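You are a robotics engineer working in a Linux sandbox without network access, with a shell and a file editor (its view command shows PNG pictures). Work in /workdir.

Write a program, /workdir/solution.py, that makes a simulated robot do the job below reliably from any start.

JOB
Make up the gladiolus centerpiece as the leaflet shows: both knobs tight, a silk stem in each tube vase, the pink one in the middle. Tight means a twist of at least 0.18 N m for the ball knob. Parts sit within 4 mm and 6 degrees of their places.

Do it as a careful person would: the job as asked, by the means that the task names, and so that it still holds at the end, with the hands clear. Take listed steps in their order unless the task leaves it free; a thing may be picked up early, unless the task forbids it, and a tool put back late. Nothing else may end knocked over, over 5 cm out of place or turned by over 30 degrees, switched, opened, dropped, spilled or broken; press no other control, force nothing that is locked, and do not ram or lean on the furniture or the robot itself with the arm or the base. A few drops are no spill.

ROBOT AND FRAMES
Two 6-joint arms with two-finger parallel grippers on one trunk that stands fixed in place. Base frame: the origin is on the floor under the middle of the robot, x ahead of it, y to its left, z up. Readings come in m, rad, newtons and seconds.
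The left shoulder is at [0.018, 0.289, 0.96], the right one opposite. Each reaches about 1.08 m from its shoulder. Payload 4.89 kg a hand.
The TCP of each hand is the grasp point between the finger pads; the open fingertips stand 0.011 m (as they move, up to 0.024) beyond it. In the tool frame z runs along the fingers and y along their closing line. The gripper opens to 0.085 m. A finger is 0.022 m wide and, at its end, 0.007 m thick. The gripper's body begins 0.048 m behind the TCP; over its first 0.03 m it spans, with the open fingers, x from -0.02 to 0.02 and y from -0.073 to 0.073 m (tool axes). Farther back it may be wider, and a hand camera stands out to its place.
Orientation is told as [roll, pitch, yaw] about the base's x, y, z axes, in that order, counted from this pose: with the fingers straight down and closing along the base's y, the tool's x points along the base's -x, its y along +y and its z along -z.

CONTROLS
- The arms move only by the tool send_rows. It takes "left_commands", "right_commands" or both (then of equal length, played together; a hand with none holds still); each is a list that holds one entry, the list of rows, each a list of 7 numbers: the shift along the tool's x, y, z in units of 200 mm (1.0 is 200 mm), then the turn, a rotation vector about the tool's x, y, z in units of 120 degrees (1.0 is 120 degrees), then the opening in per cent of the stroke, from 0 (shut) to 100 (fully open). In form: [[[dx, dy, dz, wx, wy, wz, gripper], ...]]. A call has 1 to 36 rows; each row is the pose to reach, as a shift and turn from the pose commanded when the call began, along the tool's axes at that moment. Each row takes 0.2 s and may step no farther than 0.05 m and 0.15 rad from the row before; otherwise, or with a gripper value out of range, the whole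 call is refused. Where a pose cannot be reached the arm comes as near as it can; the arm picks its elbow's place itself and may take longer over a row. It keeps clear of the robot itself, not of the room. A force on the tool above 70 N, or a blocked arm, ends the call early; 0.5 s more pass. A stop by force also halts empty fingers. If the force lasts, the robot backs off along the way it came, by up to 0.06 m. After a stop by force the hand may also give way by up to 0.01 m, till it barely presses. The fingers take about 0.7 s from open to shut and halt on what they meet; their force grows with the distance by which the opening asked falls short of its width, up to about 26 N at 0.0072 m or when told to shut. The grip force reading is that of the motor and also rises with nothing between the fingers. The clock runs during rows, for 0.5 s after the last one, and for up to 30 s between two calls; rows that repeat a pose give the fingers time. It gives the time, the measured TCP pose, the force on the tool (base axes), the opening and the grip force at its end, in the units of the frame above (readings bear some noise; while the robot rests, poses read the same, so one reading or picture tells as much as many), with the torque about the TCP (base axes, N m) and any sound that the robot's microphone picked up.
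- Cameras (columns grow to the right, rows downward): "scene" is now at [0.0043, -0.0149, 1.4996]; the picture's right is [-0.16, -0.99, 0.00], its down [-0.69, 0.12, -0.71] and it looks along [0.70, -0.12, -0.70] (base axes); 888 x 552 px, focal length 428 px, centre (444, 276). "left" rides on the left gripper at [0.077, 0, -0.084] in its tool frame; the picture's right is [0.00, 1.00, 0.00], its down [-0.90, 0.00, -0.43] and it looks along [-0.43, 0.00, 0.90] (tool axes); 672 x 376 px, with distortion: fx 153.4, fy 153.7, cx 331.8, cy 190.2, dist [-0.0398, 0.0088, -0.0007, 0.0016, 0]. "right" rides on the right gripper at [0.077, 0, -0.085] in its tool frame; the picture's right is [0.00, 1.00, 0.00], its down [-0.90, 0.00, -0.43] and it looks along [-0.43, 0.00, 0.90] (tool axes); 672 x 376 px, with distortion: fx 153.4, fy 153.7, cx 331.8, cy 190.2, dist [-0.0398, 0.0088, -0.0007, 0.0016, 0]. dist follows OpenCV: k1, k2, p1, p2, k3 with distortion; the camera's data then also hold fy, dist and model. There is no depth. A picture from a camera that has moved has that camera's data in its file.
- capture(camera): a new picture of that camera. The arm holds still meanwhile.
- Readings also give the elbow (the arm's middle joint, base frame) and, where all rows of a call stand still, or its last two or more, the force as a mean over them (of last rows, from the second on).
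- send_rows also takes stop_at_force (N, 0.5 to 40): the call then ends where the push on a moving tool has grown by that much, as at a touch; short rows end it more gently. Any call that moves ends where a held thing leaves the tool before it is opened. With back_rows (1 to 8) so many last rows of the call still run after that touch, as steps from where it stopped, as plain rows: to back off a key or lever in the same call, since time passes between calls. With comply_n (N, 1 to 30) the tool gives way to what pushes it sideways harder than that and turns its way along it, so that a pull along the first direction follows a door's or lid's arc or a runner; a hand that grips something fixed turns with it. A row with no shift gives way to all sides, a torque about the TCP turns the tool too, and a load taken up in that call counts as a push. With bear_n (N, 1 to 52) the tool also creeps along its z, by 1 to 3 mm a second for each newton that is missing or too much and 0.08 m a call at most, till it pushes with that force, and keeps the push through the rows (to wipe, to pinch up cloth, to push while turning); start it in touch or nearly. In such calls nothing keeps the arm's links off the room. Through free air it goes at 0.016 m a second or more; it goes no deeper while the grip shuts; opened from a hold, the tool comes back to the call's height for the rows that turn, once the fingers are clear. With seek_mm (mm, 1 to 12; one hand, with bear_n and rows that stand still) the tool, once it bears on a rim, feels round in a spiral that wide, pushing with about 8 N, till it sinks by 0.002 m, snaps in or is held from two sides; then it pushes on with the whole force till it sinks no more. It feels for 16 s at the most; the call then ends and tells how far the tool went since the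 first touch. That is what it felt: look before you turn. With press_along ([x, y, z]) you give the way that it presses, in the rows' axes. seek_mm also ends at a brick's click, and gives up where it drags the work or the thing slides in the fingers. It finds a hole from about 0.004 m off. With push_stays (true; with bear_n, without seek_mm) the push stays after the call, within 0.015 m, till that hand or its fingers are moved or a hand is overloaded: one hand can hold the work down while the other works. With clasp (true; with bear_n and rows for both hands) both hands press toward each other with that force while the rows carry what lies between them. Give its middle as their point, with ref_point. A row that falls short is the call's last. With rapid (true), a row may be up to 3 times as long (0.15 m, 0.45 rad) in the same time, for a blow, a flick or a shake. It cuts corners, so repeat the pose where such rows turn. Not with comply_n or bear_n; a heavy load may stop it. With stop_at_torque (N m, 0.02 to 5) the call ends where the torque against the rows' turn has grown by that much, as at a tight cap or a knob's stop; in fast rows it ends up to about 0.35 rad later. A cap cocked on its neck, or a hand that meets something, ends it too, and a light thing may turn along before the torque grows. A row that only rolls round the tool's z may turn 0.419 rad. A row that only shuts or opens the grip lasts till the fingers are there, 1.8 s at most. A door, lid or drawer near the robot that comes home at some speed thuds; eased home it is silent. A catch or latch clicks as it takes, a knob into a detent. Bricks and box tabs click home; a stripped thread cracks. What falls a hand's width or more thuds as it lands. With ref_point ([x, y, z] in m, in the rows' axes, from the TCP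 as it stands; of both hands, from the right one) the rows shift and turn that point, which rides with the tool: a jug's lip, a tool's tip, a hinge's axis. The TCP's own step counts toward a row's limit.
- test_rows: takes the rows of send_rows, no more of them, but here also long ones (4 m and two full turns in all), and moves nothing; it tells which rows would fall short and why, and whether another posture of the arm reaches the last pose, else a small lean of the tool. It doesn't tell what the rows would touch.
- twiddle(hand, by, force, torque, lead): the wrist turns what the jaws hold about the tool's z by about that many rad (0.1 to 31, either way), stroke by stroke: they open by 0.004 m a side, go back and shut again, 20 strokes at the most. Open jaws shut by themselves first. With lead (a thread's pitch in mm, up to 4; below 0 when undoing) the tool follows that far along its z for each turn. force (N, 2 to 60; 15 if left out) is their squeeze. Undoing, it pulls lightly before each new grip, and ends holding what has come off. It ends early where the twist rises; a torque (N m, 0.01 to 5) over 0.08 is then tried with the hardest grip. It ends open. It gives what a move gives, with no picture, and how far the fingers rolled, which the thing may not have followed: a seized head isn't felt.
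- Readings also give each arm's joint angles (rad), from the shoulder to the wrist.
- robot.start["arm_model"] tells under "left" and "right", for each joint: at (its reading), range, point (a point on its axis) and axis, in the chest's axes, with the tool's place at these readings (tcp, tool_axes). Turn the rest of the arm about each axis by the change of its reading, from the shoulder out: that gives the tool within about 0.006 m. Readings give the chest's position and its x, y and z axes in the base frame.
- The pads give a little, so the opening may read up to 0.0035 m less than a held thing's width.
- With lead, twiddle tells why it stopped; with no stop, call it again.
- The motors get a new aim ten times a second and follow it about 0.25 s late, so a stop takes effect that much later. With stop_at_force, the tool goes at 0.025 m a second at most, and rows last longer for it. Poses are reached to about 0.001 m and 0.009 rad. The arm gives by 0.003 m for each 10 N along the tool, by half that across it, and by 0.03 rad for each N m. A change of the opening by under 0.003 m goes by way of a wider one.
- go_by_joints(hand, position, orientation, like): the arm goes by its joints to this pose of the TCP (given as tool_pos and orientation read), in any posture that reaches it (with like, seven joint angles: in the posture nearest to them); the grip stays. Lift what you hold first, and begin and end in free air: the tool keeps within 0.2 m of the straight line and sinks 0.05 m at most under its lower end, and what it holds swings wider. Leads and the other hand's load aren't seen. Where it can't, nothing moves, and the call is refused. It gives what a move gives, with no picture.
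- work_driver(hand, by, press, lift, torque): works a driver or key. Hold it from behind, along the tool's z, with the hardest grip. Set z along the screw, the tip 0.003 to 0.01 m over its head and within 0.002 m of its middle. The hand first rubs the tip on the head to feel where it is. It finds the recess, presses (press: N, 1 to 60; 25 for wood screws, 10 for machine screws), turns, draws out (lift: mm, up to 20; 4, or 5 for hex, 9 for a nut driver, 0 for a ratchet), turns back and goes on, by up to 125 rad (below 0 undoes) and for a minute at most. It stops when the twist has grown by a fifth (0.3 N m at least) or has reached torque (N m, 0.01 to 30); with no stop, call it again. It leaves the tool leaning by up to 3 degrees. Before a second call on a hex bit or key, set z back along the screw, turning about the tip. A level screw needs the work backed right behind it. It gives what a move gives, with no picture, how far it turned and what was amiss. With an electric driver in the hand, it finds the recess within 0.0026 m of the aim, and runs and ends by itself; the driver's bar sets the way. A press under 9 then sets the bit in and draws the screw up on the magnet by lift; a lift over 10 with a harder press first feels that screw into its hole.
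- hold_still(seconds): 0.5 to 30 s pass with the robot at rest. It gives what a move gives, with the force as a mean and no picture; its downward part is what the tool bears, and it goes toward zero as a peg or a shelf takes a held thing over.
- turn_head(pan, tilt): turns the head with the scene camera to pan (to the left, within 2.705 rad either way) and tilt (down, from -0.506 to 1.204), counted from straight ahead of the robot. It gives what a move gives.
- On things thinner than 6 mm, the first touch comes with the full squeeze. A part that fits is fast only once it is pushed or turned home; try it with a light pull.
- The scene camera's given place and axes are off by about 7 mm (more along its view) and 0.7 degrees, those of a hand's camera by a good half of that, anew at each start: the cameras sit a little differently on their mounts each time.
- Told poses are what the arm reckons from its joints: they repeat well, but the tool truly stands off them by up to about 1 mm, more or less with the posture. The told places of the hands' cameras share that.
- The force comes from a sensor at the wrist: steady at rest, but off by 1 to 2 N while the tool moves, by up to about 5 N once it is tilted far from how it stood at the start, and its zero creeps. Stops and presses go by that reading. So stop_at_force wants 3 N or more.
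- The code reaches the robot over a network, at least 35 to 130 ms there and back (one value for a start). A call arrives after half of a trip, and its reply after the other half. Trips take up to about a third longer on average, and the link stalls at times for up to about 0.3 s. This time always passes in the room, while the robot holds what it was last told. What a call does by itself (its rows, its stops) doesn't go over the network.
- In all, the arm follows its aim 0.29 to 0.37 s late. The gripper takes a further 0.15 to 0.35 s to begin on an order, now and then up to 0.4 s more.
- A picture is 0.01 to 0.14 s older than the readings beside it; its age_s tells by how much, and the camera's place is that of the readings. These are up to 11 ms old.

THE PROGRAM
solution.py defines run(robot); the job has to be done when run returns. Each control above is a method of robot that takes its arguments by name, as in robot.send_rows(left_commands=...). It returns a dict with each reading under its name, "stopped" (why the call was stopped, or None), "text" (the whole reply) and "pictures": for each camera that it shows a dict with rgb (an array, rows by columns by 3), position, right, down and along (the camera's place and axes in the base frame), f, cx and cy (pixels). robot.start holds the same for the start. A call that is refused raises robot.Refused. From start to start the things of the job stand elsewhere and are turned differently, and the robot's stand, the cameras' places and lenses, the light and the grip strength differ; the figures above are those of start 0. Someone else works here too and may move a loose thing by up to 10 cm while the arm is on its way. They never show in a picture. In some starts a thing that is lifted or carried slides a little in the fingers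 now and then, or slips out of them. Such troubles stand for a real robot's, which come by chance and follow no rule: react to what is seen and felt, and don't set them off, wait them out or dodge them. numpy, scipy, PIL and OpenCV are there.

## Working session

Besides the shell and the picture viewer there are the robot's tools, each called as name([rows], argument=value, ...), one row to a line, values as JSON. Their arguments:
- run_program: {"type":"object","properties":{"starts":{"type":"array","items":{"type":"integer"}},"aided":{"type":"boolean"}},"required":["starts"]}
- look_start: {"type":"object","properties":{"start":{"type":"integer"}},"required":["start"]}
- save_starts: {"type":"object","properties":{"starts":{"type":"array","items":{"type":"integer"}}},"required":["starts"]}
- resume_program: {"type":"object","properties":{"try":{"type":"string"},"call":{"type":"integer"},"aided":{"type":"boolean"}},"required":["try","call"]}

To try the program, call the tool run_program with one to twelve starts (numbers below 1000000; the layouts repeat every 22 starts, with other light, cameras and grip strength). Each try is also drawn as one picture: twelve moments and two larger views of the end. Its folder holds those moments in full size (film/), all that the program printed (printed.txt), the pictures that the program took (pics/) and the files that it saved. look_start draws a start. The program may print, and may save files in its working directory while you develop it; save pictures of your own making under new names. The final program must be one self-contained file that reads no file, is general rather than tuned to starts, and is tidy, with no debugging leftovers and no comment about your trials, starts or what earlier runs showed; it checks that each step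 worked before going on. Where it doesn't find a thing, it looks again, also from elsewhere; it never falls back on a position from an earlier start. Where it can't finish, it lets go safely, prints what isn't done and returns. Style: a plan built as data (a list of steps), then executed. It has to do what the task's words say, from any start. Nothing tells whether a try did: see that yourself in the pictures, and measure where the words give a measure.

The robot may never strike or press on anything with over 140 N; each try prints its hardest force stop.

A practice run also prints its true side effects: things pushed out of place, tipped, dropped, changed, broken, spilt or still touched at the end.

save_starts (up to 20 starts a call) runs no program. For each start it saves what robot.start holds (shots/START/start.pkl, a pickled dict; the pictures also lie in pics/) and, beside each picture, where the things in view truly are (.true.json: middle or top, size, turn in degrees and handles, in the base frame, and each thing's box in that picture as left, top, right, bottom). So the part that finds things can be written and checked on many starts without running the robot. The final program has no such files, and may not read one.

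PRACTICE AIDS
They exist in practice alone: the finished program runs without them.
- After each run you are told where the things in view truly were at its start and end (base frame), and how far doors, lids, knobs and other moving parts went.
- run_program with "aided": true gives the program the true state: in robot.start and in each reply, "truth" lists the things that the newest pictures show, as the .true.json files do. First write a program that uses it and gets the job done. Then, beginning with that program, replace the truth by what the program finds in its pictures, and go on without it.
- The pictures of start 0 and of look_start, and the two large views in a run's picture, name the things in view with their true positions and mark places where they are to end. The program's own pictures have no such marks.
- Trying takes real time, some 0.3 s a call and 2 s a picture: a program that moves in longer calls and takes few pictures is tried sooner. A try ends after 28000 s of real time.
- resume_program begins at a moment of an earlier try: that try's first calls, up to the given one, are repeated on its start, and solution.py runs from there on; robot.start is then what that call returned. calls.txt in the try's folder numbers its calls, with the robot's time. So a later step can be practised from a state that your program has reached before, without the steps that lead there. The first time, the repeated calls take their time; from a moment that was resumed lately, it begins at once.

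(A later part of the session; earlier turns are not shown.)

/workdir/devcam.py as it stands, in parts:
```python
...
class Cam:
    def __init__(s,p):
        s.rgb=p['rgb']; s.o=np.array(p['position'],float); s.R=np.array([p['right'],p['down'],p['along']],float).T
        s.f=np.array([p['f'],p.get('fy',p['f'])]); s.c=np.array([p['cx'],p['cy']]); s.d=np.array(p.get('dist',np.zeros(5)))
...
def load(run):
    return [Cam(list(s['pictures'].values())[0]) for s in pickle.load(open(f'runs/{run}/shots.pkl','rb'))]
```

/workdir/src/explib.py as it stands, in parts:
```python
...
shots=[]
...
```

View /workdir/v/a.png

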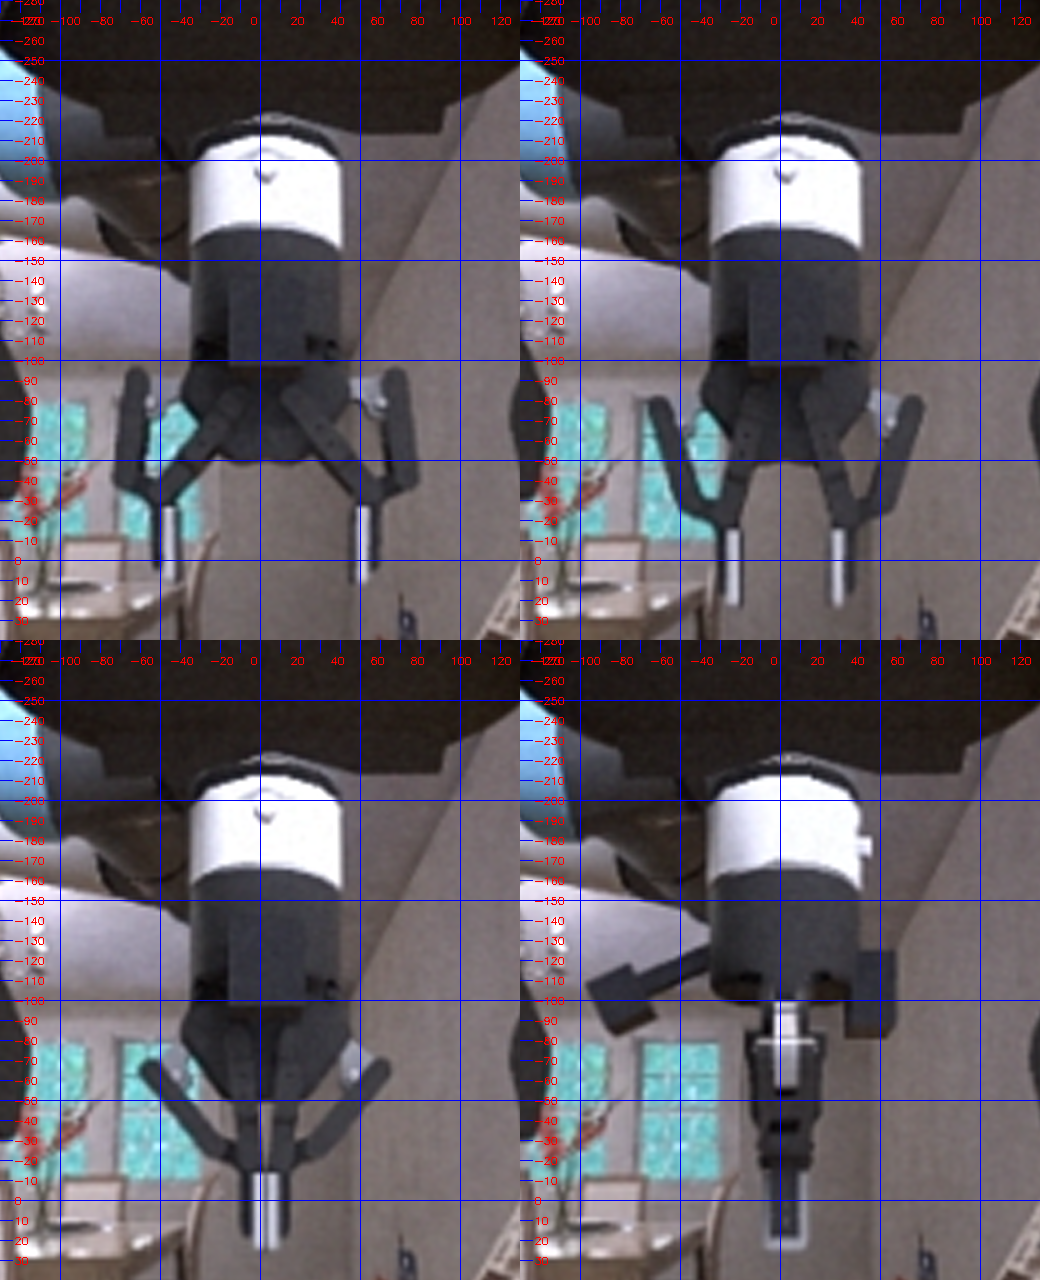

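```bash
cd /workdir
cat > src/a_head.py <<'E'
"""Assembles the gladiolus centerpiece: rail, two knobs, three tube vases, three stems."""
import itertools
from dataclasses import dataclass, field

import cv2
import numpy as np
from scipy import ndimage
from scipy.spatial.transform import Rotation

# The bench and the parts, in metres.
TABLE = 0.74
BOARD_LENGTH = 0.27
BASE_WIDTH, BASE_TOP, SOCKET_DEPTH = 0.085, 0.025, 0.012
RAIL_WIDTH, RAIL_THICKNESS = 0.046, 0.012
HOLDER_LENGTH, HOLDER_WIDTH, HOLDER_TOP, HOLDER_FLOOR, HOLDER_PITCH = 0.19, 0.06, 0.026, 0.006, 0.06
HOLES, HOLE_RADIUS = (-0.07, 0.0, 0.07), 0.013
POSTS, POST_RADIUS, COLLAR_RADIUS, STUD_RADIUS = (-0.118, 0.118), 0.005, 0.008, 0.003
COLLAR_TOP, STUD_TOP = 0.107, 0.128
RAIL_TOP = COLLAR_TOP + RAIL_THICKNESS
KNOB_RADIUS, KNOB_CENTRE = 0.013, 0.020
TUBE_RADIUS, TUBE_LENGTH = 0.0125, 0.145
STEM_RADIUS, STEM_LENGTH, STALK_LENGTH, BLOOM_RADIUS, STEM_REST = 0.004, 0.358, 0.18, 0.034, 0.036

X, Y, Z = np.eye(3)
TOOL_DOWN = np.diag([-1.0, 1.0, -1.0])


class Failed(Exception):
    """A step did not work out."""


# ---------------------------------------------------------------- poses (4 x 4 matrices)

def pose(position=(0, 0, 0), axes=np.eye(3)):
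    matrix = np.eye(4)
    matrix[:3, :3], matrix[:3, 3] = axes, position
    return matrix


def turn(vector):
    return Rotation.from_rotvec(np.asarray(vector, float)).as_matrix()


def turn_vector(axes):
    return Rotation.from_matrix(axes[:3, :3]).as_rotvec()


def flat(x, y, yaw=0.0, z=TABLE):
    return pose((x, y, z), turn(Z * yaw))


def nudge(six):
    """The pose for a shift and a rotation vector."""
    return pose(six[:3], turn(six[3:]))


def shifted(frame, shift):
    return pose(frame[:3, 3] + shift, frame[:3, :3])


def inverse(frame):
    return pose(-frame[:3, :3].T @ frame[:3, 3], frame[:3, :3].T)


def apply(frame, points):
    return np.asarray(points, float) @ frame[:3, :3].T + frame[:3, 3]


def yaw_of(frame):
    return np.arctan2(frame[1, 0], frame[0, 0])


def heading(angle):
    return np.array([np.cos(angle), np.sin(angle), 0.0])


def wrap(angle):
    return (angle + np.pi) % (2 * np.pi) - np.pi


def norm(vectors):
    return np.linalg.norm(vectors, axis=-1)


def unit(vectors):
    return vectors / np.maximum(norm(vectors), 1e-12)[..., None]


def along(origin, axis):
    """A pose at origin whose z is the given axis, turned as little as can be."""
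    side = np.cross(Z, axis)
    return pose(origin, turn(unit(side) * np.arctan2(norm(side), axis[2])))


E
cat > src/b_view.py <<'E'
# ---------------------------------------------------------------- pictures

class View:
    """A picture with its camera. All views of one camera share `mount`, the error of its told place."""

    def __init__(self, picture, mount):
        self.rgb = cv2.GaussianBlur(picture['rgb'].astype(np.float32), (0, 0), 0.6)
        axes = np.array([picture['right'], picture['down'], picture['along']], float).T
        self.told = pose(picture['position'], Rotation.from_matrix(axes).as_matrix())
        self.focal = np.array([picture['f'], picture.get('fy', picture['f'])])
        self.centre = np.array([picture['cx'], picture['cy']])
        self.lens = np.array(picture.get('dist', np.zeros(5)), float)
        self.mount = mount
        self.free = np.ones(self.rgb.shape[:2], np.uint8)
        self.tool = None

    @property
    def frame(self):
        return self.told @ nudge(self.mount)

    @property
    def eye(self):
        return self.frame[:3, 3]

    def project(self, points):
        local = apply(inverse(self.frame), points)
        x, y = np.moveaxis(local[..., :2] / np.maximum(local[..., 2:], 1e-3), -1, 0)
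        k1, k2, p1, p2, k3 = self.lens
        r = x * x + y * y
        gain = 1 + r * (k1 + r * (k2 + r * k3))
        bent = np.stack([x * gain + 2 * p1 * x * y + p2 * (r + 2 * x * x),
                         y * gain + 2 * p2 * x * y + p1 * (r + 2 * y * y)], -1)
        return np.clip(bent * self.focal + self.centre, -3000, 3000)

    def sample(self, pixels, image=None):
        """The image's values at an array of pixels of any shape."""
        image = self.rgb if image is None else image
        spots = np.asarray(pixels, np.float32).reshape(-1, 2)
        padded = np.pad(spots, ((0, -len(spots) % 1024), (0, 0))).reshape(-1, 1024, 2)
        values = cv2.remap(image, padded, None, cv2.INTER_LINEAR).reshape((-1,) + image.shape[2:])
        return values[:len(spots)].reshape(np.shape(pixels)[:-1] + image.shape[2:])

    def shows(self, pixels):
        return self.sample(pixels, self.free.astype(np.float32)) > 0.99

    def hide(self, points, margin=2):
        """Marks the hull of these points as hidden."""
        hull = cv2.convexHull(np.round(self.project(points)).astype(np.int32))
        cv2.fillConvexPoly(self.free, hull, 0)
        cv2.polylines(self.free, [hull], True, 0, 2 * margin + 1)


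# ---------------------------------------------------------------- outlines of the parts
# An outline is an array of edge points in the part's frame: point (3), outward direction (3), kind.

RIM, WOOD, BRASS, GREEN = range(4)


def edges(points, outward, kind):
    points = np.asarray(points, float)
    return np.column_stack([points, np.broadcast_to(outward, points.shape), np.full(len(points), kind)])


def ring(x, z, radius, count, kind=RIM):
    spokes = np.array([heading(a) for a in np.arange(count) * 2 * np.pi / count])
    return edges((x, 0, z) + radius * spokes, spokes, kind)


def board(length, width, top):
    lengthwise = np.linspace(-0.48, 0.48, 40)[:, None] * length * X
    crosswise = np.linspace(-0.42, 0.42, 10)[:, None] * width * Y
    sides = [edges(lengthwise + (0, s * width / 2, top), s * Y, WOOD) for s in (-1, 1)]
    ends = [edges(crosswise + (s * length / 2, 0, top), s * X, WOOD) for s in (-1, 1)]
    return np.vstack(sides + ends)


def cylinder(eye, x, low, high, radius, count, kind):
    """The two sides of a cylinder along z as they show from eye."""
    toward = (eye - (x, 0, 0)) * (1, 1, 0)
    if norm(toward) < 1.3 * radius:
        return np.zeros((0, 7))
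    axis = (x, 0, 0) + np.linspace(low, high, count)[:, None] * Z
    spread = np.arccos(radius / norm(toward))
    spokes = [heading(np.arctan2(toward[1], toward[0]) + s * spread) for s in (-1, 1)]
    return np.vstack([edges(axis + radius * spoke, spoke, kind) for spoke in spokes])


def behind_posts(eye, points):
    hidden = np.zeros(len(points), bool)
    for x in POSTS:
        sight = points - eye
        share = np.clip(((x, 0) - eye[:2]) @ sight[:, :2].T / norm(sight[:, :2]) ** 2, 0, 1)
        nearest = eye + share[:, None] * sight
        hidden |= (norm(nearest[:, :2] - (x, 0)) < 0.011) & (nearest[:, 2] < STUD_TOP + 0.02)
    return hidden


def base_outline(eye):
    top = np.vstack([board(BOARD_LENGTH, BASE_WIDTH, BASE_TOP)] + [ring(x, BASE_TOP, HOLE_RADIUS, 28) for x in HOLES])
    posts = [cylinder(eye, x, BASE_TOP + 0.012, COLLAR_TOP - 0.014, POST_RADIUS, 12, BRASS) for x in POSTS]
    return np.vstack([top[~behind_posts(eye, top[:, :3])]] + posts)


def rail_outline(eye):
    return np.vstack([board(BOARD_LENGTH, RAIL_WIDTH, RAIL_THICKNESS)]
                     + [ring(x, RAIL_THICKNESS, HOLE_RADIUS, 28) for x in HOLES]
                     + [ring(x, RAIL_THICKNESS, 0.0034, 12) for x in POSTS])


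# ---------------------------------------------------------------- fitting outlines to pictures

ON_TABLE, FREE = (0, 1, 5), (0, 1, 2, 3, 4, 5)


def edge_strength(colours, kinds):
    """How much each step of the inside-to-outside colour profiles looks like its kind of edge."""
    red, green, blue = np.moveaxis(colours + 4, -1, 0)
    light = (red + green + blue) / 3
    level = light.max(axis=1, keepdims=True)
    brighter = np.gradient(light, axis=1) / level
    yellower = np.gradient((red - blue) / (red + blue), axis=1)
    redder = np.gradient((red - green) / (red + green), axis=1)
    change = np.sqrt((np.gradient(colours, axis=1) ** 2).mean(-1)) / level
    strengths = [brighter, np.hypot(change, 1.5 * yellower), np.hypot(change, yellower), 3 * redder]
    return np.choose(kinds[:, None].astype(int), strengths)


def find_edges(view, frame, outline, reach):
    """Pairs the outline's points with edges within `reach` pixels: points, normals, pixels, count looked for."""
    model = outline(apply(inverse(frame), view.eye))
    points, outward = model[:, :3], model[:, 3:6]
    world = apply(frame, points)
    pixels = view.project(world)
    out = view.project(apply(frame, points + 3e-4 * outward)) - pixels
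    runs = np.where(model[:, 7:10].any(1, keepdims=True), model[:, 7:10], 0) if model.shape[1] > 7 else None
    return model, pixels, out
E
echo
```

```text
(no output)
```

```bash
cd /workdir; python3 - <<'E'
s=open('src/b_view.py').read()
s=s[:s.index('# ---------------------------------------------------------------- outlines')]
s=s.replace("self.free = np.ones(self.rgb.shape[:2], np.uint8)","self.free = np.ones(self.rgb.shape[:2], np.float32)").replace("self.free.astype(np.float32)","self.free")
open('src/b_view.py','w').write(s)
E
cat > src/c_fit.py <<'E'
# ---------------------------------------------------------------- outlines of the parts
# An outline lists edge points in the part's frame: point (3), tangent (3), outward direction (3), kind.

RIM, WOOD, BRASS, GREEN = range(4)


def edges(points, tangent, outward, kind):
    return np.column_stack(np.broadcast_arrays(points, tangent, outward) + (np.full(len(points), kind),))


def ring(x, z, radius, count, kind=RIM):
    spokes = np.array([heading(a) for a in np.arange(count) * 2 * np.pi / count])
    return edges((x, 0, z) + radius * spokes, np.cross(Z, spokes), spokes, kind)


def board(length, width, top):
    lengthwise = np.linspace(-0.48, 0.48, 40)[:, None] * length * X
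    crosswise = np.linspace(-0.42, 0.42, 10)[:, None] * width * Y
    return np.vstack([edges(lengthwise + (0, s * width / 2, top), X, s * Y, WOOD) for s in (-1, 1)]
                     + [edges(crosswise + (s * length / 2, 0, top), Y, s * X, WOOD) for s in (-1, 1)])


def cylinder(eye, x, low, high, radius, count, kind):
    """The two sides of a cylinder along z as they show from eye."""
    toward = (eye - (x, 0, 0)) * (1, 1, 0)
    if norm(toward) < 1.3 * radius:
        return np.zeros((0, 10))
    axis = (x, 0, 0) + np.linspace(low, high, count)[:, None] * Z
    spread = np.arccos(radius / norm(toward))
    spokes = [heading(np.arctan2(toward[1], toward[0]) + s * spread) for s in (-1, 1)]
    return np.vstack([edges(axis + radius * spoke, Z, spoke, kind) for spoke in spokes])


def passes_near(eye, points, x, radius, low, high):
    """Which lines of sight to the points cross an upright cylinder."""
    heights = np.linspace(low, high, 24)[:, None]
    sight = points - eye
    share = (heights - eye[2]) / np.where(abs(sight[:, 2]) < 1e-6, 1e-6, sight[:, 2])
    crossing = eye[:2] + share[..., None] * sight[:, :2]
    return ((norm(crossing - (x, 0)) < radius) & (share > 0) & (share < 1)).any(0)


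def base_outline(eye):
    top = np.vstack([board(BOARD_LENGTH, BASE_WIDTH, BASE_TOP)] + [ring(x, BASE_TOP, HOLE_RADIUS, 28) for x in HOLES])
    hidden = np.any([passes_near(eye, top[:, :3], x, 0.011, BASE_TOP, STUD_TOP) for x in POSTS], 0)
    posts = [cylinder(eye, x, BASE_TOP + 0.012, COLLAR_TOP - 0.014, POST_RADIUS, 12, BRASS) for x in POSTS]
    return np.vstack([top[~hidden]] + posts)


def rail_outline(eye):
    return np.vstack([board(BOARD_LENGTH, RAIL_WIDTH, RAIL_THICKNESS)]
                     + [ring(x, RAIL_THICKNESS, HOLE_RADIUS, 28) for x in HOLES]
                     + [ring(x, RAIL_THICKNESS, 0.0034, 12) for x in POSTS])


# ---------------------------------------------------------------- fitting outlines to pictures

ON_TABLE, FREE = (0, 1, 5), (0, 1, 2, 3, 4, 5)


def edge_strength(colours, kinds):
    """How much each step of the inside-to-outside colour profiles looks like its kind of edge."""
    red, green, blue = np.moveaxis(colours + 4, -1, 0)
    light = (red + green + blue) / 3
    level = light.max(axis=1, keepdims=True)
    brighter = np.gradient(light, axis=1) / level
    yellower = np.gradient((red - blue) / (red + blue), axis=1)
    redder = np.gradient((red - green) / (red + green), axis=1)
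    change = np.sqrt((np.gradient(colours, axis=1) ** 2).mean(-1)) / level
    strengths = [brighter, np.hypot(change, 1.5 * yellower), np.hypot(change, yellower), 3 * redder]
    return np.choose(kinds[:, None].astype(int), strengths)


class Match:
    """The edges of one picture that lie within `reach` pixels of a part's outline."""

    def __init__(self, view, frame, outline, reach):
        model = outline(apply(inverse(frame), view.eye))
        points = model[:, :3]
        pixels, ahead, out = view.project(apply(frame, [points, points + 1e-4 * model[:, 3:6], points + 1e-4 * model[:, 6:9]]))
        normals = unit((ahead - pixels)[:, ::-1] * (1, -1))
        normals *= np.sign(((out - pixels) * normals).sum(1))[:, None]
        steps = np.arange(-reach - 1, reach + 1.01, 0.5)
        lines = pixels[:, None] + steps[:, None] * normals[:, None]
        shown = view.shows(lines).all(1) if len(points) else np.zeros(0, bool)
        self.view, self.looked_for = view, int(shown.sum())
        if not self.looked_for:
            self.points, self.normals, self.pixels, self.weights = points[:0], normals[:0], pixels[:0], np.zeros(0)
            return
        strength = edge_strength(view.sample(lines[shown]), model[shown, 9])
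        inner = strength[:, 1:-1]
        peaks = (inner > strength[:, :-2]) & (inner >= strength[:, 2:])
        liking = np.sqrt(np.maximum(inner, 0)) * np.exp(-0.5 * (steps[1:-1] / reach) ** 2)
        best = np.argmax(liking * peaks, 1)
        rows = np.arange(len(best))
        before, peak, after = (strength[rows, best + k] for k in range(3))
        offsets = steps[best + 1] + 0.25 * (before - after) / np.minimum(before - 2 * peak + after, -1e-9)
        found = peaks[rows, best] & (peak > 0.012)
        self.points, self.normals = points[shown][found], normals[shown][found]
        self.pixels = pixels[shown][found] + offsets[found, None] * self.normals
        self.weights = np.minimum(peak[found] / 0.04, 1.0)

    def misses(self, frame):
        return ((self.view.project(apply(frame, self.points)) - self.pixels) * self.normals).sum(1)


@dataclass
class Fit:
    """A part's pose as fitted to some pictures. `freedom` maps pose coordinates to how far they may be off."""
    frame: np.ndarray
    outline: object
    views: list
    freedom: dict
    matches: list = field(default_factory=list)

    def misses(self, frame=None):
        return np.concatenate([m.misses(self.frame if frame is None else frame) for m in self.matches])

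    @property
    def support(self):
        """How many edge points agree with the pose."""
        return int((abs(self.misses()) < 0.8).sum())

    @property
    def agreement(self):
        return self.support / max(sum(m.looked_for for m in self.matches), 1)


def adjust(fits, reaches, mounts=()):
    """Moves the fits' poses, and the given (mount, spread) pairs, till the outlines lie on the edges."""
    spreads = np.array([s for f in fits for s in f.freedom.values()] + [s for _, six in mounts for s in six])
    starts = [f.frame for f in fits]
    values = np.concatenate([np.zeros(len(spreads) - 6 * len(mounts))] + [mount for mount, _ in mounts])

    def place(vector):
        rest = iter(vector)
        for fit, start in zip(fits, starts):
            six = np.zeros(6)
            six[list(fit.freedom)] = [next(rest) for _ in fit.freedom]
            fit.frame = start @ nudge(six)
        for mount, _ in mounts:
            mount[:] = [next(rest) for _ in mount]

    def misses(vector):
        place(vector)
        return np.concatenate([f.misses() for f in fits])

    for reach in reaches:
        for fit in fits:
            fit.matches = [Match(view, fit.frame, fit.outline, reach) for view in fit.views]
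        trust = np.concatenate([m.weights for f in fits for m in f.matches])
        here = misses(values)
        slopes = np.column_stack([(misses(values + 1e-5 * step) - here) / 1e-5 for step in np.eye(len(values))])
        change = np.zeros(len(values))
        for scale in np.geomspace(reach, max(0.35, 0.15 * reach), 6):
            weighted = slopes.T * trust / (1 + ((here + slopes @ change) / scale) ** 2) ** 2
            change = -np.linalg.solve(weighted @ slopes + np.diag(spreads ** -2.0), weighted @ here + values / spreads ** 2)
        values = values + change
        place(values)
    return fits[0]


LOOSE = {0: 0.02, 1: 0.02, 5: 0.2}
HAND_MOUNT = (0.004,) * 3 + (0.007,) * 3
HEAD_MOUNT = (0.007,) * 3 + (0.012,) * 3


E
cat > src/d_hand.py <<'E'
# ---------------------------------------------------------------- the hand's shape (tool frame)

def fingertip(width):
    """How far the fingertips stand beyond the TCP at this opening."""
    return 0.024 - 0.94 * (0.0568 - np.sqrt(0.057 ** 2 - (width / 2 - 0.005) ** 2))


def corners(xs, ys, zs):
    return np.array(list(itertools.product(xs, ys, zs)))


def hand_hulls(width):
    """Convex pieces that cover what the hand's own camera sees of it."""
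    half, tip = width / 2, fingertip(width)
    hulls = [corners((-0.02, 0.02), (-0.04, 0.04), (-0.048, -0.07))]
    for side in (-1, 1):
        joint = corners((-0.018, 0.018), side * (half + np.array([-0.001, 0.03])), (tip - 0.04, tip - 0.056))
        hulls.append(corners((-0.011, 0.011), side * (half + np.array([0, 0.012])), (tip, tip - 0.045)))
        hulls.append(np.vstack([joint, corners((-0.02, 0.02), (side * 0.006, side * 0.073), (-0.075,))]))
    return hulls


E
cat > dev.py <<'E'
import glob,pickle,json
for f in sorted(glob.glob('/workdir/src/[a-y]_*.py')): exec(compile(open(f).read(),f,'exec'))
def toolpose(pic):
    v=View(pic,np.zeros(6)); return v
def draw(view,fits=(),k=3,crop=None):
    im=cv2.resize(np.clip(view.rgb*(0.6+0.4*view.free[...,None]),0,255).astype(np.uint8)[:,:,::-1],None,fx=k,fy=k,interpolation=cv2.INTER_CUBIC)
    for f in fits:
        for m in f.matches:
            if m.view is view:
                e=m.misses(f.frame)
                for p,q,d in zip(m.pixels,view.project(apply(f.frame,m.points)),e):
                    cv2.circle(im,tuple(np.round((q+.5)*k-.5).astype(int)),1,(255,0,0),-1)
                    cv2.circle(im,tuple(np.round((p+.5)*k-.5).astype(int)),1,(0,255,0) if abs(d)<.8 else (0,0,255),-1)
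    if crop is not None: im=im[crop[1]*k:crop[3]*k,crop[0]*k:crop[2]*k]
    return im
E
cat > t1.py <<'E'
exec(open('dev.py').read())
import time
S=pickle.load(open('runs/005_start1/shots.pkl','rb'))[:6]+pickle.load(open('runs/004_start1/shots.pkl','rb'))[1:4]
mount=np.zeros(6)
V=[View(s['pictures']['right'],mount) for s in S]
cam=pose((0.077,0,-0.085),Rotation.from_matrix(np.array([[0,1,0],[-.903,0,-.43],[-.43,0,.903]]).T).as_matrix())
for v in V:
    tool=v.told@inverse(cam)
    for h in hand_hulls(0.085): v.hide(apply(tool,h),5)
for sel in (range(9),range(6),[0,1,2,5],[3,4,6,8]):
    mount[:]=0
    t=time.time()
    W=[V[i] for i in sel]
    b=Fit(flat(.76,-.173,np.radians(44)),base_outline,W,{**LOOSE,2:.01}); r=Fit(flat(.79,.003,np.radians(3)),rail_outline,W,{**LOOSE})
    adjust([b,r],(6,5,4,3,2,2,1.5),[(mount,HAND_MOUNT)])
    print(np.round(mount*1000,2),time.time()-t)
    for f in (b,r): print('  ',np.round(f.frame[:3,3]*1000,2),np.degrees(yaw_of(f.frame)).round(2),f.support,round(f.agreement,2),np.median(abs(f.misses())).round(3))
    if len(W)==9:
        cv2.imwrite('v/a.png',np.vstack([draw(V[i],[b,r],3,(100,0,600,250)) for i in (0,1)]))
        for v in W:
            o=[]
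            for f in (b,r):
                g=adjust([Fit(f.frame,f.outline,[v],LOOSE)],(2,1.5,1.5)); d=inverse(f.frame)@g.frame
                o+=[np.round((g.frame-f.frame)[:2,3]*1000,2),round(yaw_of(d)*1000,1),g.support]
            print('     ',o)
E
python3 t1.py
```

```text
[ 0.07  1.36  0.57 -3.75 -3.69  5.13] 0.37142086029052734
   [ 760.58 -172.61  740.66] 44.56 1727 0.98 0.124
   [789.71   3.6  740.  ] 3.44 1691 1.0 0.119
      [array([ 0.02, -0.13]), np.float64(-0.2), 221, array([-0.05, -0.1 ]), np.float64(0.5), 177]
      [array([0.02, 0.05]), np.float64(-0.2), 179, array([ 0.16, -0.1 ]), np.float64(0.8), 200]
      [array([ 0.01, -0.  ]), np.float64(-0.8), 189, array([ 0.26, -0.02]), np.float64(1.4), 208]
      [array([-0.09,  0.13]), np.float64(-0.4), 176, array([-0.05,  0.01]), np.float64(-0.2), 173]
      [array([-0.05,  0.12]), np.float64(-0.0), 216, array([0.11, 0.28]), np.float64(-0.7), 146]
      [array([0.1 , 0.03]), np.float64(0.2), 151, array([-0.04, -0.14]), np.float64(-3.2), 208]
      [array([0.07, 0.04]), np.float64(0.2), 221, array([-0.13, -0.02]), np.float64(1.2), 208]
      [array([-0.05, -0.12]), np.float64(0.8), 204, array([-0.16, -0.09]), np.float64(-0.8), 193]
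      [array([-0.04,  0.  ]), np.float64(-0.0), 172, array([-0.04,  0.12]), np.float64(-0.5), 179]
[ 0.25  0.91  0.64 -4.99 -4.52  5.69] 0.24118709564208984
   [ 760.51 -172.54  740.57] 44.49 1137 0.99 0.124
   [789.83   3.49 740.  ] 3.4 1111 1.0 0.11
[ 0.15  0.71  0.6  -5.83 -3.5   3.95] 0.17498159408569336
   [ 760.69 -172.55  740.59] 44.59 742 0.99 0.13
   [789.68   3.48 740.  ] 3.55 793 1.0 0.1
[-0.09  1.58  0.77 -2.5  -3.48  6.37] 0.1651163101196289
   [ 760.45 -172.59  740.49] 44.5 788 0.99 0.118
   [789.72   3.63 740.  ] 3.36 706 1.0 0.115
```

View /workdir/v/a.png

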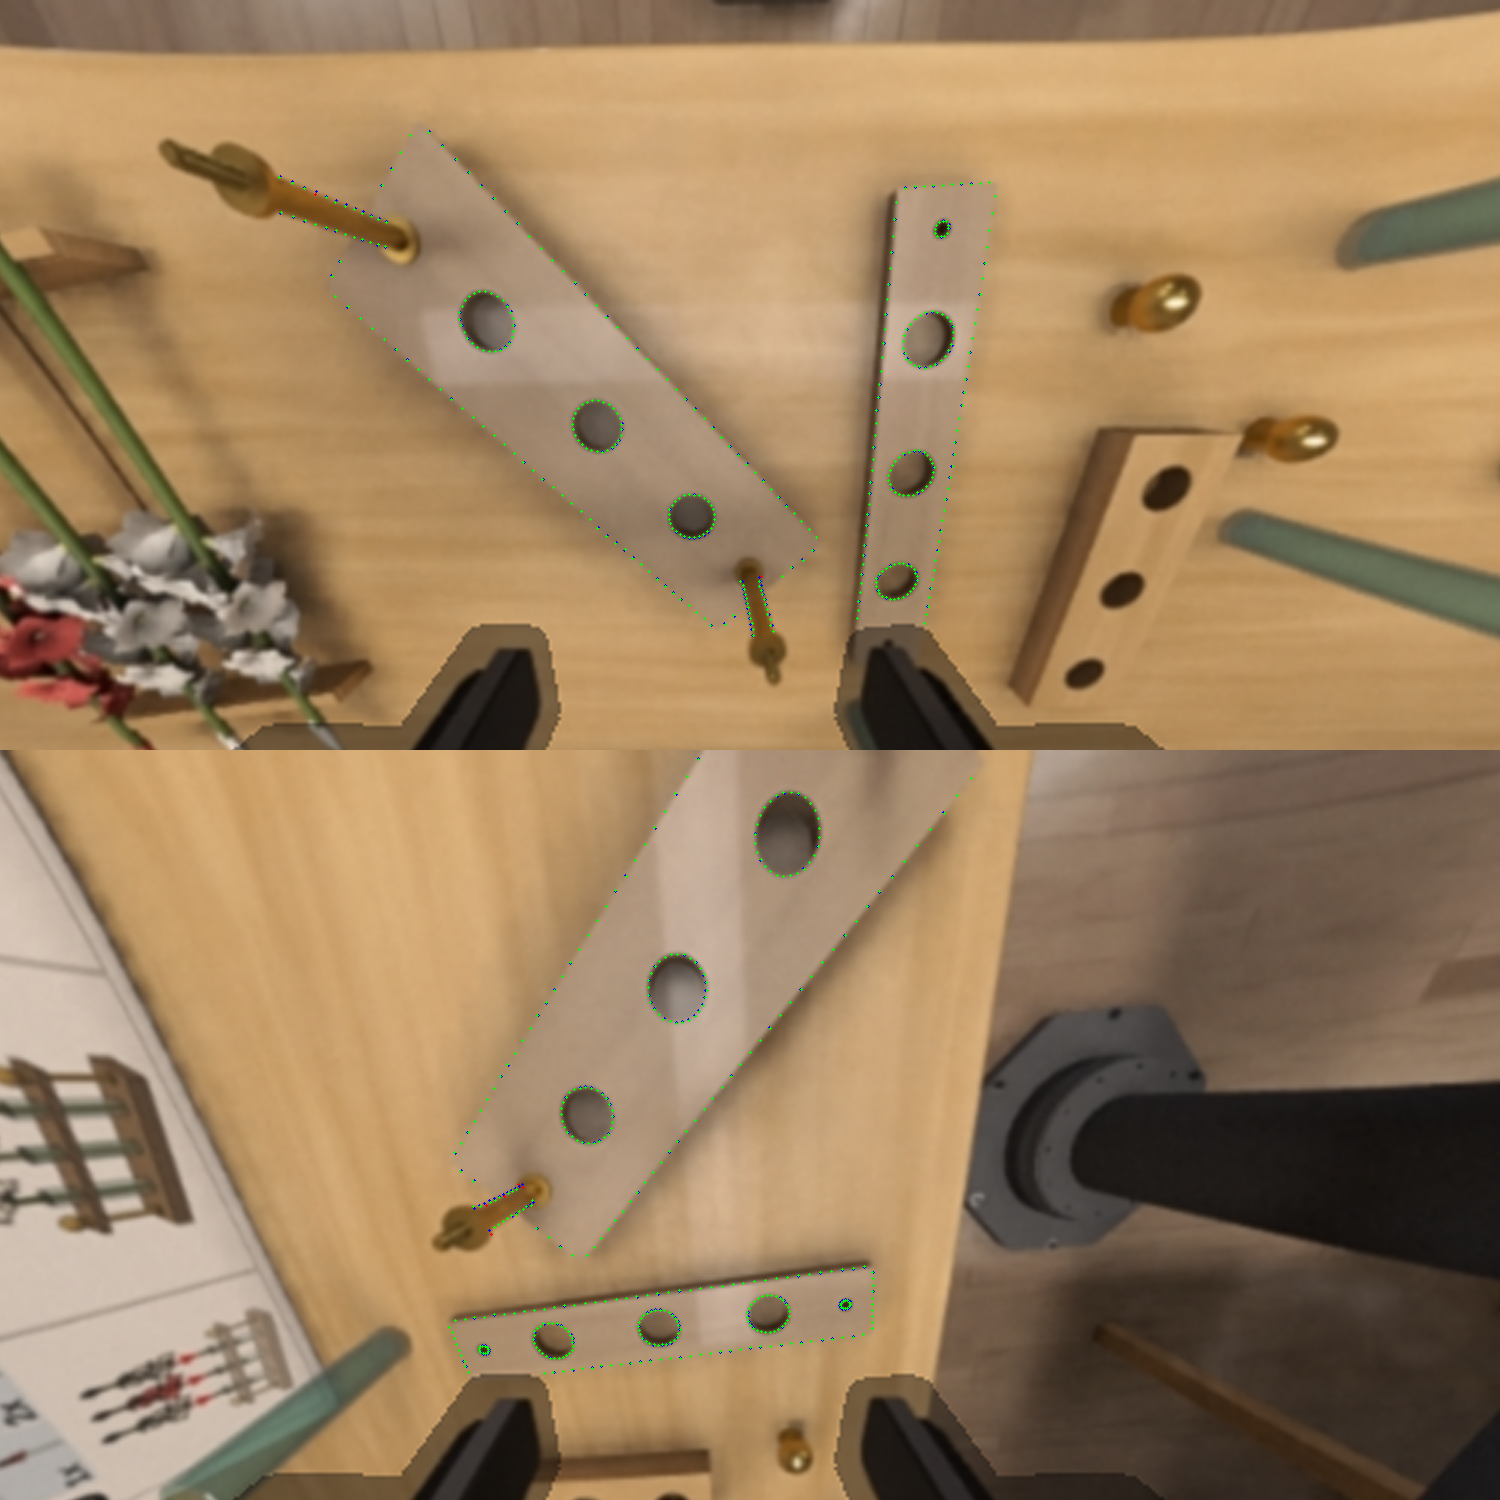

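```bash
cd /workdir; sed -i 's/BASE_WIDTH, BASE_TOP, SOCKET_DEPTH = 0.085, 0.025, 0.012/BASE_WIDTH, BASE_TOP, SOCKET_DEPTH = 0.085, 0.026, 0.012/' src/a_head.py
cat > src/e_arm.py <<'E'
# ---------------------------------------------------------------- arms

UPPER_ARM, FOREARM, WRIST_OFFSET, WRIST_LINK, TOOL_LENGTH = 0.425, 0.392, 0.134, 0.1, 0.242
STROKE = 0.085


def tool_axes(yaw=0.0, pitch=0.0, roll=0.0):
    """Fingers down and turned by yaw; then swung away from the camera's side by pitch and sideways by roll."""
    return Rotation.from_euler('ZYX', [yaw, -pitch, roll]).as_matrix() @ TOOL_DOWN


def blend(start, end, count):
    """Evenly spaced poses on the shortest way from start (left out) to end."""
    shares = np.arange(1, count + 1)[:, None] / count
    frames = np.tile(start, (count, 1, 1))
    frames[:, :3, 3] += shares * (end - start)[:3, 3]
    frames[:, :3, :3] = start[:3, :3] @ turn(shares * turn_vector(inverse(start) @ end))
    return frames


def trace(waypoints, pace=0.04, swing=0.13):
    """The poses, one to a row, that lead from the first waypoint through the others."""
    legs = []
    for start, end in zip(waypoints, waypoints[1:]):
        size = max(norm((end - start)[:3, 3]) / pace, norm(turn_vector(inverse(start) @ end)) / swing)
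        legs.append(blend(start, end, int(size) + 1))
    return np.concatenate(legs)


class Arm:
    """One arm with its hand and its camera."""

    def __init__(self, rig, side):
        self.rig, self.side = rig, side
        self.inward = 1 if side == 'right' else -1
        start = rig.robot.start
        self.root = np.add(start['arm_model'][side]['point'][0], start['chest position'])
        self.mount = np.zeros(6)
        self.camera = inverse(self.frame) @ View(start['pictures'][side], self.mount).told
        self.opening = STROKE

    def read(self, name):
        return self.rig.readings[f'{self.side}_{name}']

    @property
    def frame(self):
        return pose(self.read('tool_pos'), Rotation.from_euler('xyz', self.read('orientation')).as_matrix() @ TOOL_DOWN)

    @property
    def width(self):
        return self.read('grip_width')

    @property
    def force(self):
        return np.array(self.read('force'))

    def posture(self, frames):
        """For tool poses: how far they are inside the arm's range (m), the last joint, and elbow and wrist points."""
        tool_x, tool_z = frames[..., :3, 0], frames[..., :3, 2]
        wrist = frames[..., :3, 3] - TOOL_LENGTH * tool_z - self.root
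        aside = np.arcsin(WRIST_OFFSET / np.maximum(norm(wrist[..., :2]), WRIST_OFFSET))
        azimuth = np.arctan2(wrist[..., 1], wrist[..., 0]) - self.inward * aside
        forward = np.stack([np.cos(azimuth), np.sin(azimuth), 0 * azimuth], -1)
        leftward = np.cross(Z, forward)
        link = np.cross(tool_z, leftward)
        squareness, link = norm(link), unit(link)
        knuckle = wrist - WRIST_LINK * link
        ahead, above = (knuckle * forward).sum(-1), knuckle[..., 2]
        span = np.hypot(ahead, above)
        lift = np.arccos(np.clip((span ** 2 + UPPER_ARM ** 2 - FOREARM ** 2) / (2 * span * UPPER_ARM), -1, 1))
        lift = (lift + np.arctan2(above, ahead))[..., None]
        elbow = UPPER_ARM * (np.cos(lift) * forward + np.sin(lift) * Z)
        roll = np.arctan2((np.cross(tool_x, link) * tool_z).sum(-1) * -1, -(tool_x * link).sum(-1))
        slack = np.minimum.reduce([UPPER_ARM + FOREARM - 0.008 - span, span - 0.25, 0.2 * (2.95 - abs(roll)),
                                   0.2 * (squareness - 0.35), 0.2 * ((link * forward).sum(-1) + 0.2)])
        forearm_end = knuckle - self.inward * WRIST_OFFSET * leftward
        return slack, roll, np.stack([elbow, forearm_end, knuckle, wrist], -2) + self.root

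    def send(self, frames, opening=None, **options):
        """Plays the poses as rows. Tells whether a force or torque stopped them."""
        self.opening = self.opening if opening is None else opening
        grip = float(np.clip(100 * self.opening / STROKE, 0, 100))
        origin = self.frame
        for first in range(0, len(frames), 36):
            steps = inverse(origin) @ np.array(frames[first:first + 36])
            turns = Rotation.from_matrix(steps[:, :3, :3]).as_rotvec()
            rows = np.column_stack([steps[:, :3, 3] / 0.2, turns / np.radians(120), np.full(len(steps), grip)])
            if self.rig.call('send_rows', **{f'{self.side}_commands': [rows.tolist()]}, **options)['stopped']:
                return True
            origin = origin @ steps[-1]
        return False

    def move(self, *waypoints, pace=0.04, swing=0.13, rest=1, **options):
        frames = list(trace([self.frame, *waypoints], pace, swing))
        return self.send(frames + frames[-1:] * rest, **options)

    def grip(self, opening):
        self.send([self.frame] * 2, opening)

    def look(self):
        view = View(self.rig.robot.capture(camera=self.side)['pictures'][self.side], self.mount)
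        view.tool = view.told @ inverse(self.camera)
        for hull in hand_hulls(self.width):
            view.hide(apply(view.tool, hull), 4)
        return view


E
cat > src/z_exp.py <<'E'
import pickle
class Rig:
    def __init__(s,robot):
        s.robot=robot; s.readings=dict(robot.start); s.verbose=True
        s.L=Arm(s,'left'); s.R=Arm(s,'right')
    def call(s,name,**kw):
        o=getattr(s.robot,name)(**kw); s.readings.update(o)
        extra={k:v for k,v in o.items() if not any(k.startswith(p) for p in ('left_','right_','chest','head','text','pictures','time','truth','left joints','right joints')) and v is not None}
        side=kw.get('hand') or ('left' if 'left_commands' in kw else 'right')
        if s.verbose or extra: print(o['time'],name,side[0],o[side+'_tool_pos'],o[side+'_orientation'],'F',o[side+'_force'],'T',o[side+'_wrist_torque'],'w',o[side+'_grip_width'],extra or '')
        return o
def show(n,f): print('   ',n,np.round(f.frame[:3,3]*1000,2),np.round(Rotation.from_matrix(f.frame[:3,:3]).as_euler('xyz',degrees=True),2),f.support,round(f.agreement,2))
def servo(A,goal,n=3):
    for k in range(n):
        A.move(goal,pace=0.01,rest=2)
        d=inverse(goal)@A.frame
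        if norm(d[:3,3])<0.0003 and norm(turn_vector(d))<0.002: break
E
cat > e1.py <<'E'
def run(robot):
    g=Rig(robot); L,R=g.L,g.R; g.verbose=False
    L.move(pose([0.45,0.6,1.15],tool_axes()))
    V=[]
    for p,o in [([0.80,-0.12,0.93],(0,0)),([0.76,-0.05,0.93],(1.5,0)),([0.76,-0.15,0.93],(-1.5,0)),([0.76,-0.1,0.93],(0.4,0.6))]:
        T=pose(p,tool_axes(*o)); R.move(T); V.append(R.look()); print(R.posture(T)[:2],R.read('joint angles'),R.posture(T)[2][0],R.read('elbow'))
    b=Fit(flat(.76,-.173,np.radians(44)),base_outline,V,{**LOOSE}); r=Fit(flat(.79,.003,np.radians(3)),rail_outline,V,{**LOOSE})
    adjust([b,r],(6,5,4,3,2,2,1.5),[(R.mount,HAND_MOUNT)]); show('b',b); show('r',r); print(R.mount.tolist())
    g.verbose=True
    G=r.frame@pose((0,0,0.002+fingertip(0.046)),tool_axes())
    R.move(shifted(G,0.18*Z),opening=0.065); R.move(shifted(G,0.03*Z)); R.move(G,pace=0.01); R.grip(0)
    v=R.look(); h=adjust([Fit(r.frame,rail_outline,[v],{0:.01,1:.003,2:.005,3:.01,4:.05,5:.02})],(4,3,2,1.5)); show('held',h)
    R.move(shifted(G,0.18*Z),pace=0.02)
    held=inverse(v.tool)@h.frame
    tgt=b.frame@pose((0,0,STUD_TOP+0.008))
    R.move(shifted(tgt@inverse(held),0.03*Z)); R.move(tgt@inverse(held),rest=2)
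    v=R.look(); h=adjust([Fit(v.tool@held,rail_outline,[v],{0:.01,1:.003,2:.005,3:.01,4:.05,5:.02})],(4,3,2,1.5)); show('held',h)
    held=inverse(v.tool)@h.frame
    print('held',held.tolist()); print('base',b.frame.tolist())
    servo(R,tgt@inverse(held))
    v=R.look(); h=adjust([Fit(v.tool@held,rail_outline,[v],{0:.01,1:.003,2:.005,3:.01,4:.05,5:.02})],(4,3,2,1.5)); show('held',h)
    R.move(shifted(R.frame,-0.031*Z),pace=0.002,stop_at_force=5)
    R.look()
    R.grip(0.06); R.move(shifted(R.frame,0.05*Z)); R.look()
E
cat > mk.sh <<'E'
#!/bin/bash
cd /workdir; cat src/[a-e]_*.py src/z_exp.py $1 > solution.py
E
chmod +x mk.sh; ./mk.sh e1.py
```

```text
(no output)
```

run_program(starts=[1])

```text
start 1: the program ran to its end; ended at 43 s after 27 calls; force stops 0; side effects: none; picture: runs/006_start1/film.png
truly, at the start (base frame, m): vase stand base middle [0.76, -0.173, 0.804], turned 44.0 degrees; top rail middle [0.79, 0.003, 0.746], turned 3.0 degrees; tube vase middle [0.674, 0.214, 0.812], turned 87.0 degrees; silk gladiolus middle [0.827, -0.484, 0.776], turned -81.0 degrees; tube vase middle [0.827, 0.229, 0.812], turned 173.0 degrees; silk gladiolus middle [0.839, -0.558, 0.776], turned -81.0 degrees; tube vase middle [0.975, 0.004, 0.812], turned -166.0 degrees; silk gladiolus middle [0.816, -0.41, 0.776], turned -81.0 degrees; ball knob middle [0.769, 0.214, 0.757], turned -154.0 degrees; ball knob middle [0.703, 0.108, 0.757], turned -91.0 degrees; garage door remote middle [0.76, 0.39, 0.748], turned 7.0 degrees; blue mailer right inner wall middle [0.745, 0.493, 0.741], turned to -0.0 degrees (shut 90.0, open 0.0); blue mailer right wall top middle [0.745, 0.525, 0.741], turned to -0.0 degrees (shut 90.0, open 0.0);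 blue mailer right front ear middle [0.671, 0.57, 0.741], turned to -0.0 degrees (shut 90.0, open 0.0); blue mailer right outer wall middle [0.745, 0.557, 0.741], turned to -0.0 degrees (shut 90.0, open 0.0); tube holder middle [0.86, 0.145, 0.753], turned -90.0 degrees
truly, at the end (base frame, m): vase stand base middle [0.76, -0.173, 0.804], turned 44.0 degrees; top rail middle [0.79, 0.005, 0.746], turned 7.0 degrees; tube vase middle [0.674, 0.214, 0.812], turned 87.0 degrees; silk gladiolus middle [0.827, -0.484, 0.776], turned -81.0 degrees; tube vase middle [0.827, 0.229, 0.812], turned 173.0 degrees; silk gladiolus middle [0.839, -0.558, 0.776], turned -81.0 degrees; tube vase middle [0.975, 0.004, 0.812], turned -166.0 degrees; silk gladiolus middle [0.816, -0.41, 0.776], turned -81.0 degrees; ball knob middle [0.769, 0.214, 0.757], turned -154.0 degrees; ball knob middle [0.703, 0.108, 0.757], turned -91.0 degrees; stem rest middle [0.819, -0.485, 0.759], turned -81.0 degrees; tube holder middle [0.86, 0.145, 0.753], turned -90.0 degrees; leaflet middle [1.13, -0.157, 0.873], turned -90.0 degrees
truly, parts that move: blue mailer right inner wall turns from 90 (shut) to 0 (open) degrees: -0 at the start, -0 to -0 on the way, -0 at the end; blue mailer right wall top turns from 90 (shut) to 0 (open) degrees: -0 at the start, -0 to -0 on the way, -0 at the end; blue mailer right front ear turns from 90 (shut) to 0 (open) degrees: -0 at the start, -0 to -0 on the way, -0 at the end; blue mailer right outer wall turns from 90 (shut) to 0 (open) degrees: -0 at the start, -0 to -0 on the way, -0 at the end
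6345117521941362, 0.0013192840178479302, 0.0008908137399738081, -0.0034333126446181713, -0.005369776011181016, 0.0042948375467246214]
20.9 send_rows r [0.7897, 0.0035, 0.9433] [-0.004, 0.002, 0.058] F [0.4, 0.3, -0.1] T [-0.06, 0.06, 0.0] w 0.0654 
22.6 send_rows r [0.7896, 0.0031, 0.7934] [-0.004, 0.0, 0.058] F [0.0, -0.2, -0.1] T [0.0, 0.01, 0.0] w 0.0654 
24.0 send_rows r [0.7904, 0.0032, 0.7634] [0.005, -0.002, 0.067] F [0.5, -0.7, 0.0] T [0.09, 0.08, 0.01] w 0.0654 
26.1 send_rows r [0.7905, 0.0032, 0.7635] [0.005, -0.004, 0.067] F [-0.2, -0.6, 0.3] T [0.11, -0.12, 0.01] w 0.046 
    held [789.64   4.13 740.3 ] [-0.01 -0.11  3.47] 99 0.97
28.7 send_rows r [0.7907, 0.0033, 0.9252] [0.002, 0.002, 0.058] F [-0.1, -0.2, 0.1] T [0.01, -0.01, 0.0] w 0.0 {'stopped': 'stopped in row 10 (right hand): the held thing left the tool; the commanded pose is now the measured one', 'stopped in row 10 (right hand)': 'the held thing left the tool; the commanded pose is now the measured one'}
30.7 send_rows r [0.7613, -0.1721, 0.9288] [0.005, -0.005, 0.785] F [0.3, 0.1, -0.2] T [-0.02, 0.05, -0.01] w 0.0 
32.0 send_rows r [0.7627, -0.1727, 0.8996] [0.009, 0.0, 0.785] F [0.0, -0.1, -0.2] T [0.0, 0.01, 0.0] w 0.0 
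    held [ 761.29 -172.73  876.46] [ 0.05  0.21 44.46] 7 0.09
held [[-0.9999372310318111, -0.010329158887148715, -0.0043407917619638576, 0.0008761814880742236], [-0.010357203563049764, 0.9999253098297176, 0.006488689875257724, 0.0009167016511472115], [0.004273444838796881, 0.0065332410507927775, -0.9999695267509818, 0.02339871293903273], [0.0, 0.0, 0.0, 1.0]]
base [[0.7129177785017852, -0.7012476317935625, 0.0, 0.7606702318411588], [0.7012476317935625, 0.7129177785017852, 0.0, -0.1724943306990312], [0.0, 0.0, 1.0, 0.74], [0.0, 0.0, 0.0, 1.0]]
33.4 send_rows r [0.7614, -0.1726, 0.8989] [0.007, -0.002, 0.785] F [-0.3, 0.1, 0.5] T [-0.03, -0.03, 0.0] w 0.0 
34.6 send_rows r [0.7625, -0.1728, 0.8997] [0.007, 0.0, 0.785] F [-0.2, -0.1, 0.1] T [0.0, -0.01, 0.01] w 0.0 
35.9 send_rows r [0.7613, -0.1726, 0.8998] [0.0, -0.005, 0.794] F [0.1, 0.1, 0.4] T [-0.02, 0.02, 0.0] w 0.0 
    held [ 760.7  -172.56  876.7 ] [-0.35  0.2  44.81] 4 0.05
40.0 send_rows r [0.7613, -0.1724, 0.8688] [0.0, -0.007, 0.794] F [-0.3, -0.1, 0.3] T [0.0, -0.04, 0.0] w 0.0 
42.1 send_rows r [0.7613, -0.1724, 0.8687] [0.0, -0.005, 0.794] F [-0.2, 0.3, 0.5] T [-0.06, -0.03, 0.01] w 0.06 
43.3 send_rows r [0.7616, -0.1731, 0.9185] [0.0, -0.007, 0.794] F [0.3, 0.0, -0.5] T [-0.01, 0.04, 0.0] w 0.06
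```

```bash
cd /workdir; head -8 runs/006_start1/printed.txt | cut -c1-330; ls runs/006_start1/film; python3 -c "
import cv2,glob,numpy as np
f=sorted(glob.glob('runs/006_start1/pics/*right.png'))[-4:]
im=[cv2.imread(x) for x in f]; cv2.imwrite('v/a.png',np.vstack([np.hstack(im[:2]),np.hstack(im[2:])]))"
```

```text
(np.float64(0.08996320375987943), np.float64(-0.2164479512573464)) [0.216, 0.798, 0.0, 0.991, 1.789, 1.571, 0.215] [ 0.35728274 -0.35455169  1.25661032] [0.356, -0.3479, 1.2567]
(np.float64(0.09648745591412955), np.float64(1.1838988707121507)) [0.318, 0.782, 0.0, 1.018, 1.801, 1.573, -1.182] [ 0.34402954 -0.32703575  1.26219993] [0.342, -0.32, 1.262]
(np.float64(0.13), np.float64(-1.6884564668080027)) [0.187, 0.67, 0.0, 1.215, 1.888, 1.566, 1.689] [ 0.32036429 -0.37026248  1.29220049] [0.318, -0.3641, 1.293]
(np.float64(0.12899344940356436), np.float64(0.1477406530479716)) [0.222, 0.569, 0.0, 1.672, 2.834, 1.468, -0.148] [ 0.28343821 -0.36958272  1.31796873] [0.282, -0.3629, 1.3181]
    b [ 760.67 -172.49  740.  ] [ 0.    0.   44.53] 745 0.99
    r [789.88   3.38 740.  ] [0.   0.   3.44] 794 1.0
[0.0006345117521941362, 0.0013192840178479302, 0.0008908137399738081, -0.0034333126446181713, -0.005369776011181016, 0.0042948375467246214]
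20.9 send_rows r [0.7897, 0.0035, 0.9433] [-0.004, 0.002, 0.058] F [0.4, 0.3, -0.1] T [-0.06, 0.06, 0.0] w 0.0654 
00_0s.png
01_5s.png
02_5s.png
03_14s.png
04_21s.png
05_21s.png
06_26s.png
07_26s.png
08_32s.png
09_40s.png
10_40s.png
11_43s.png
```

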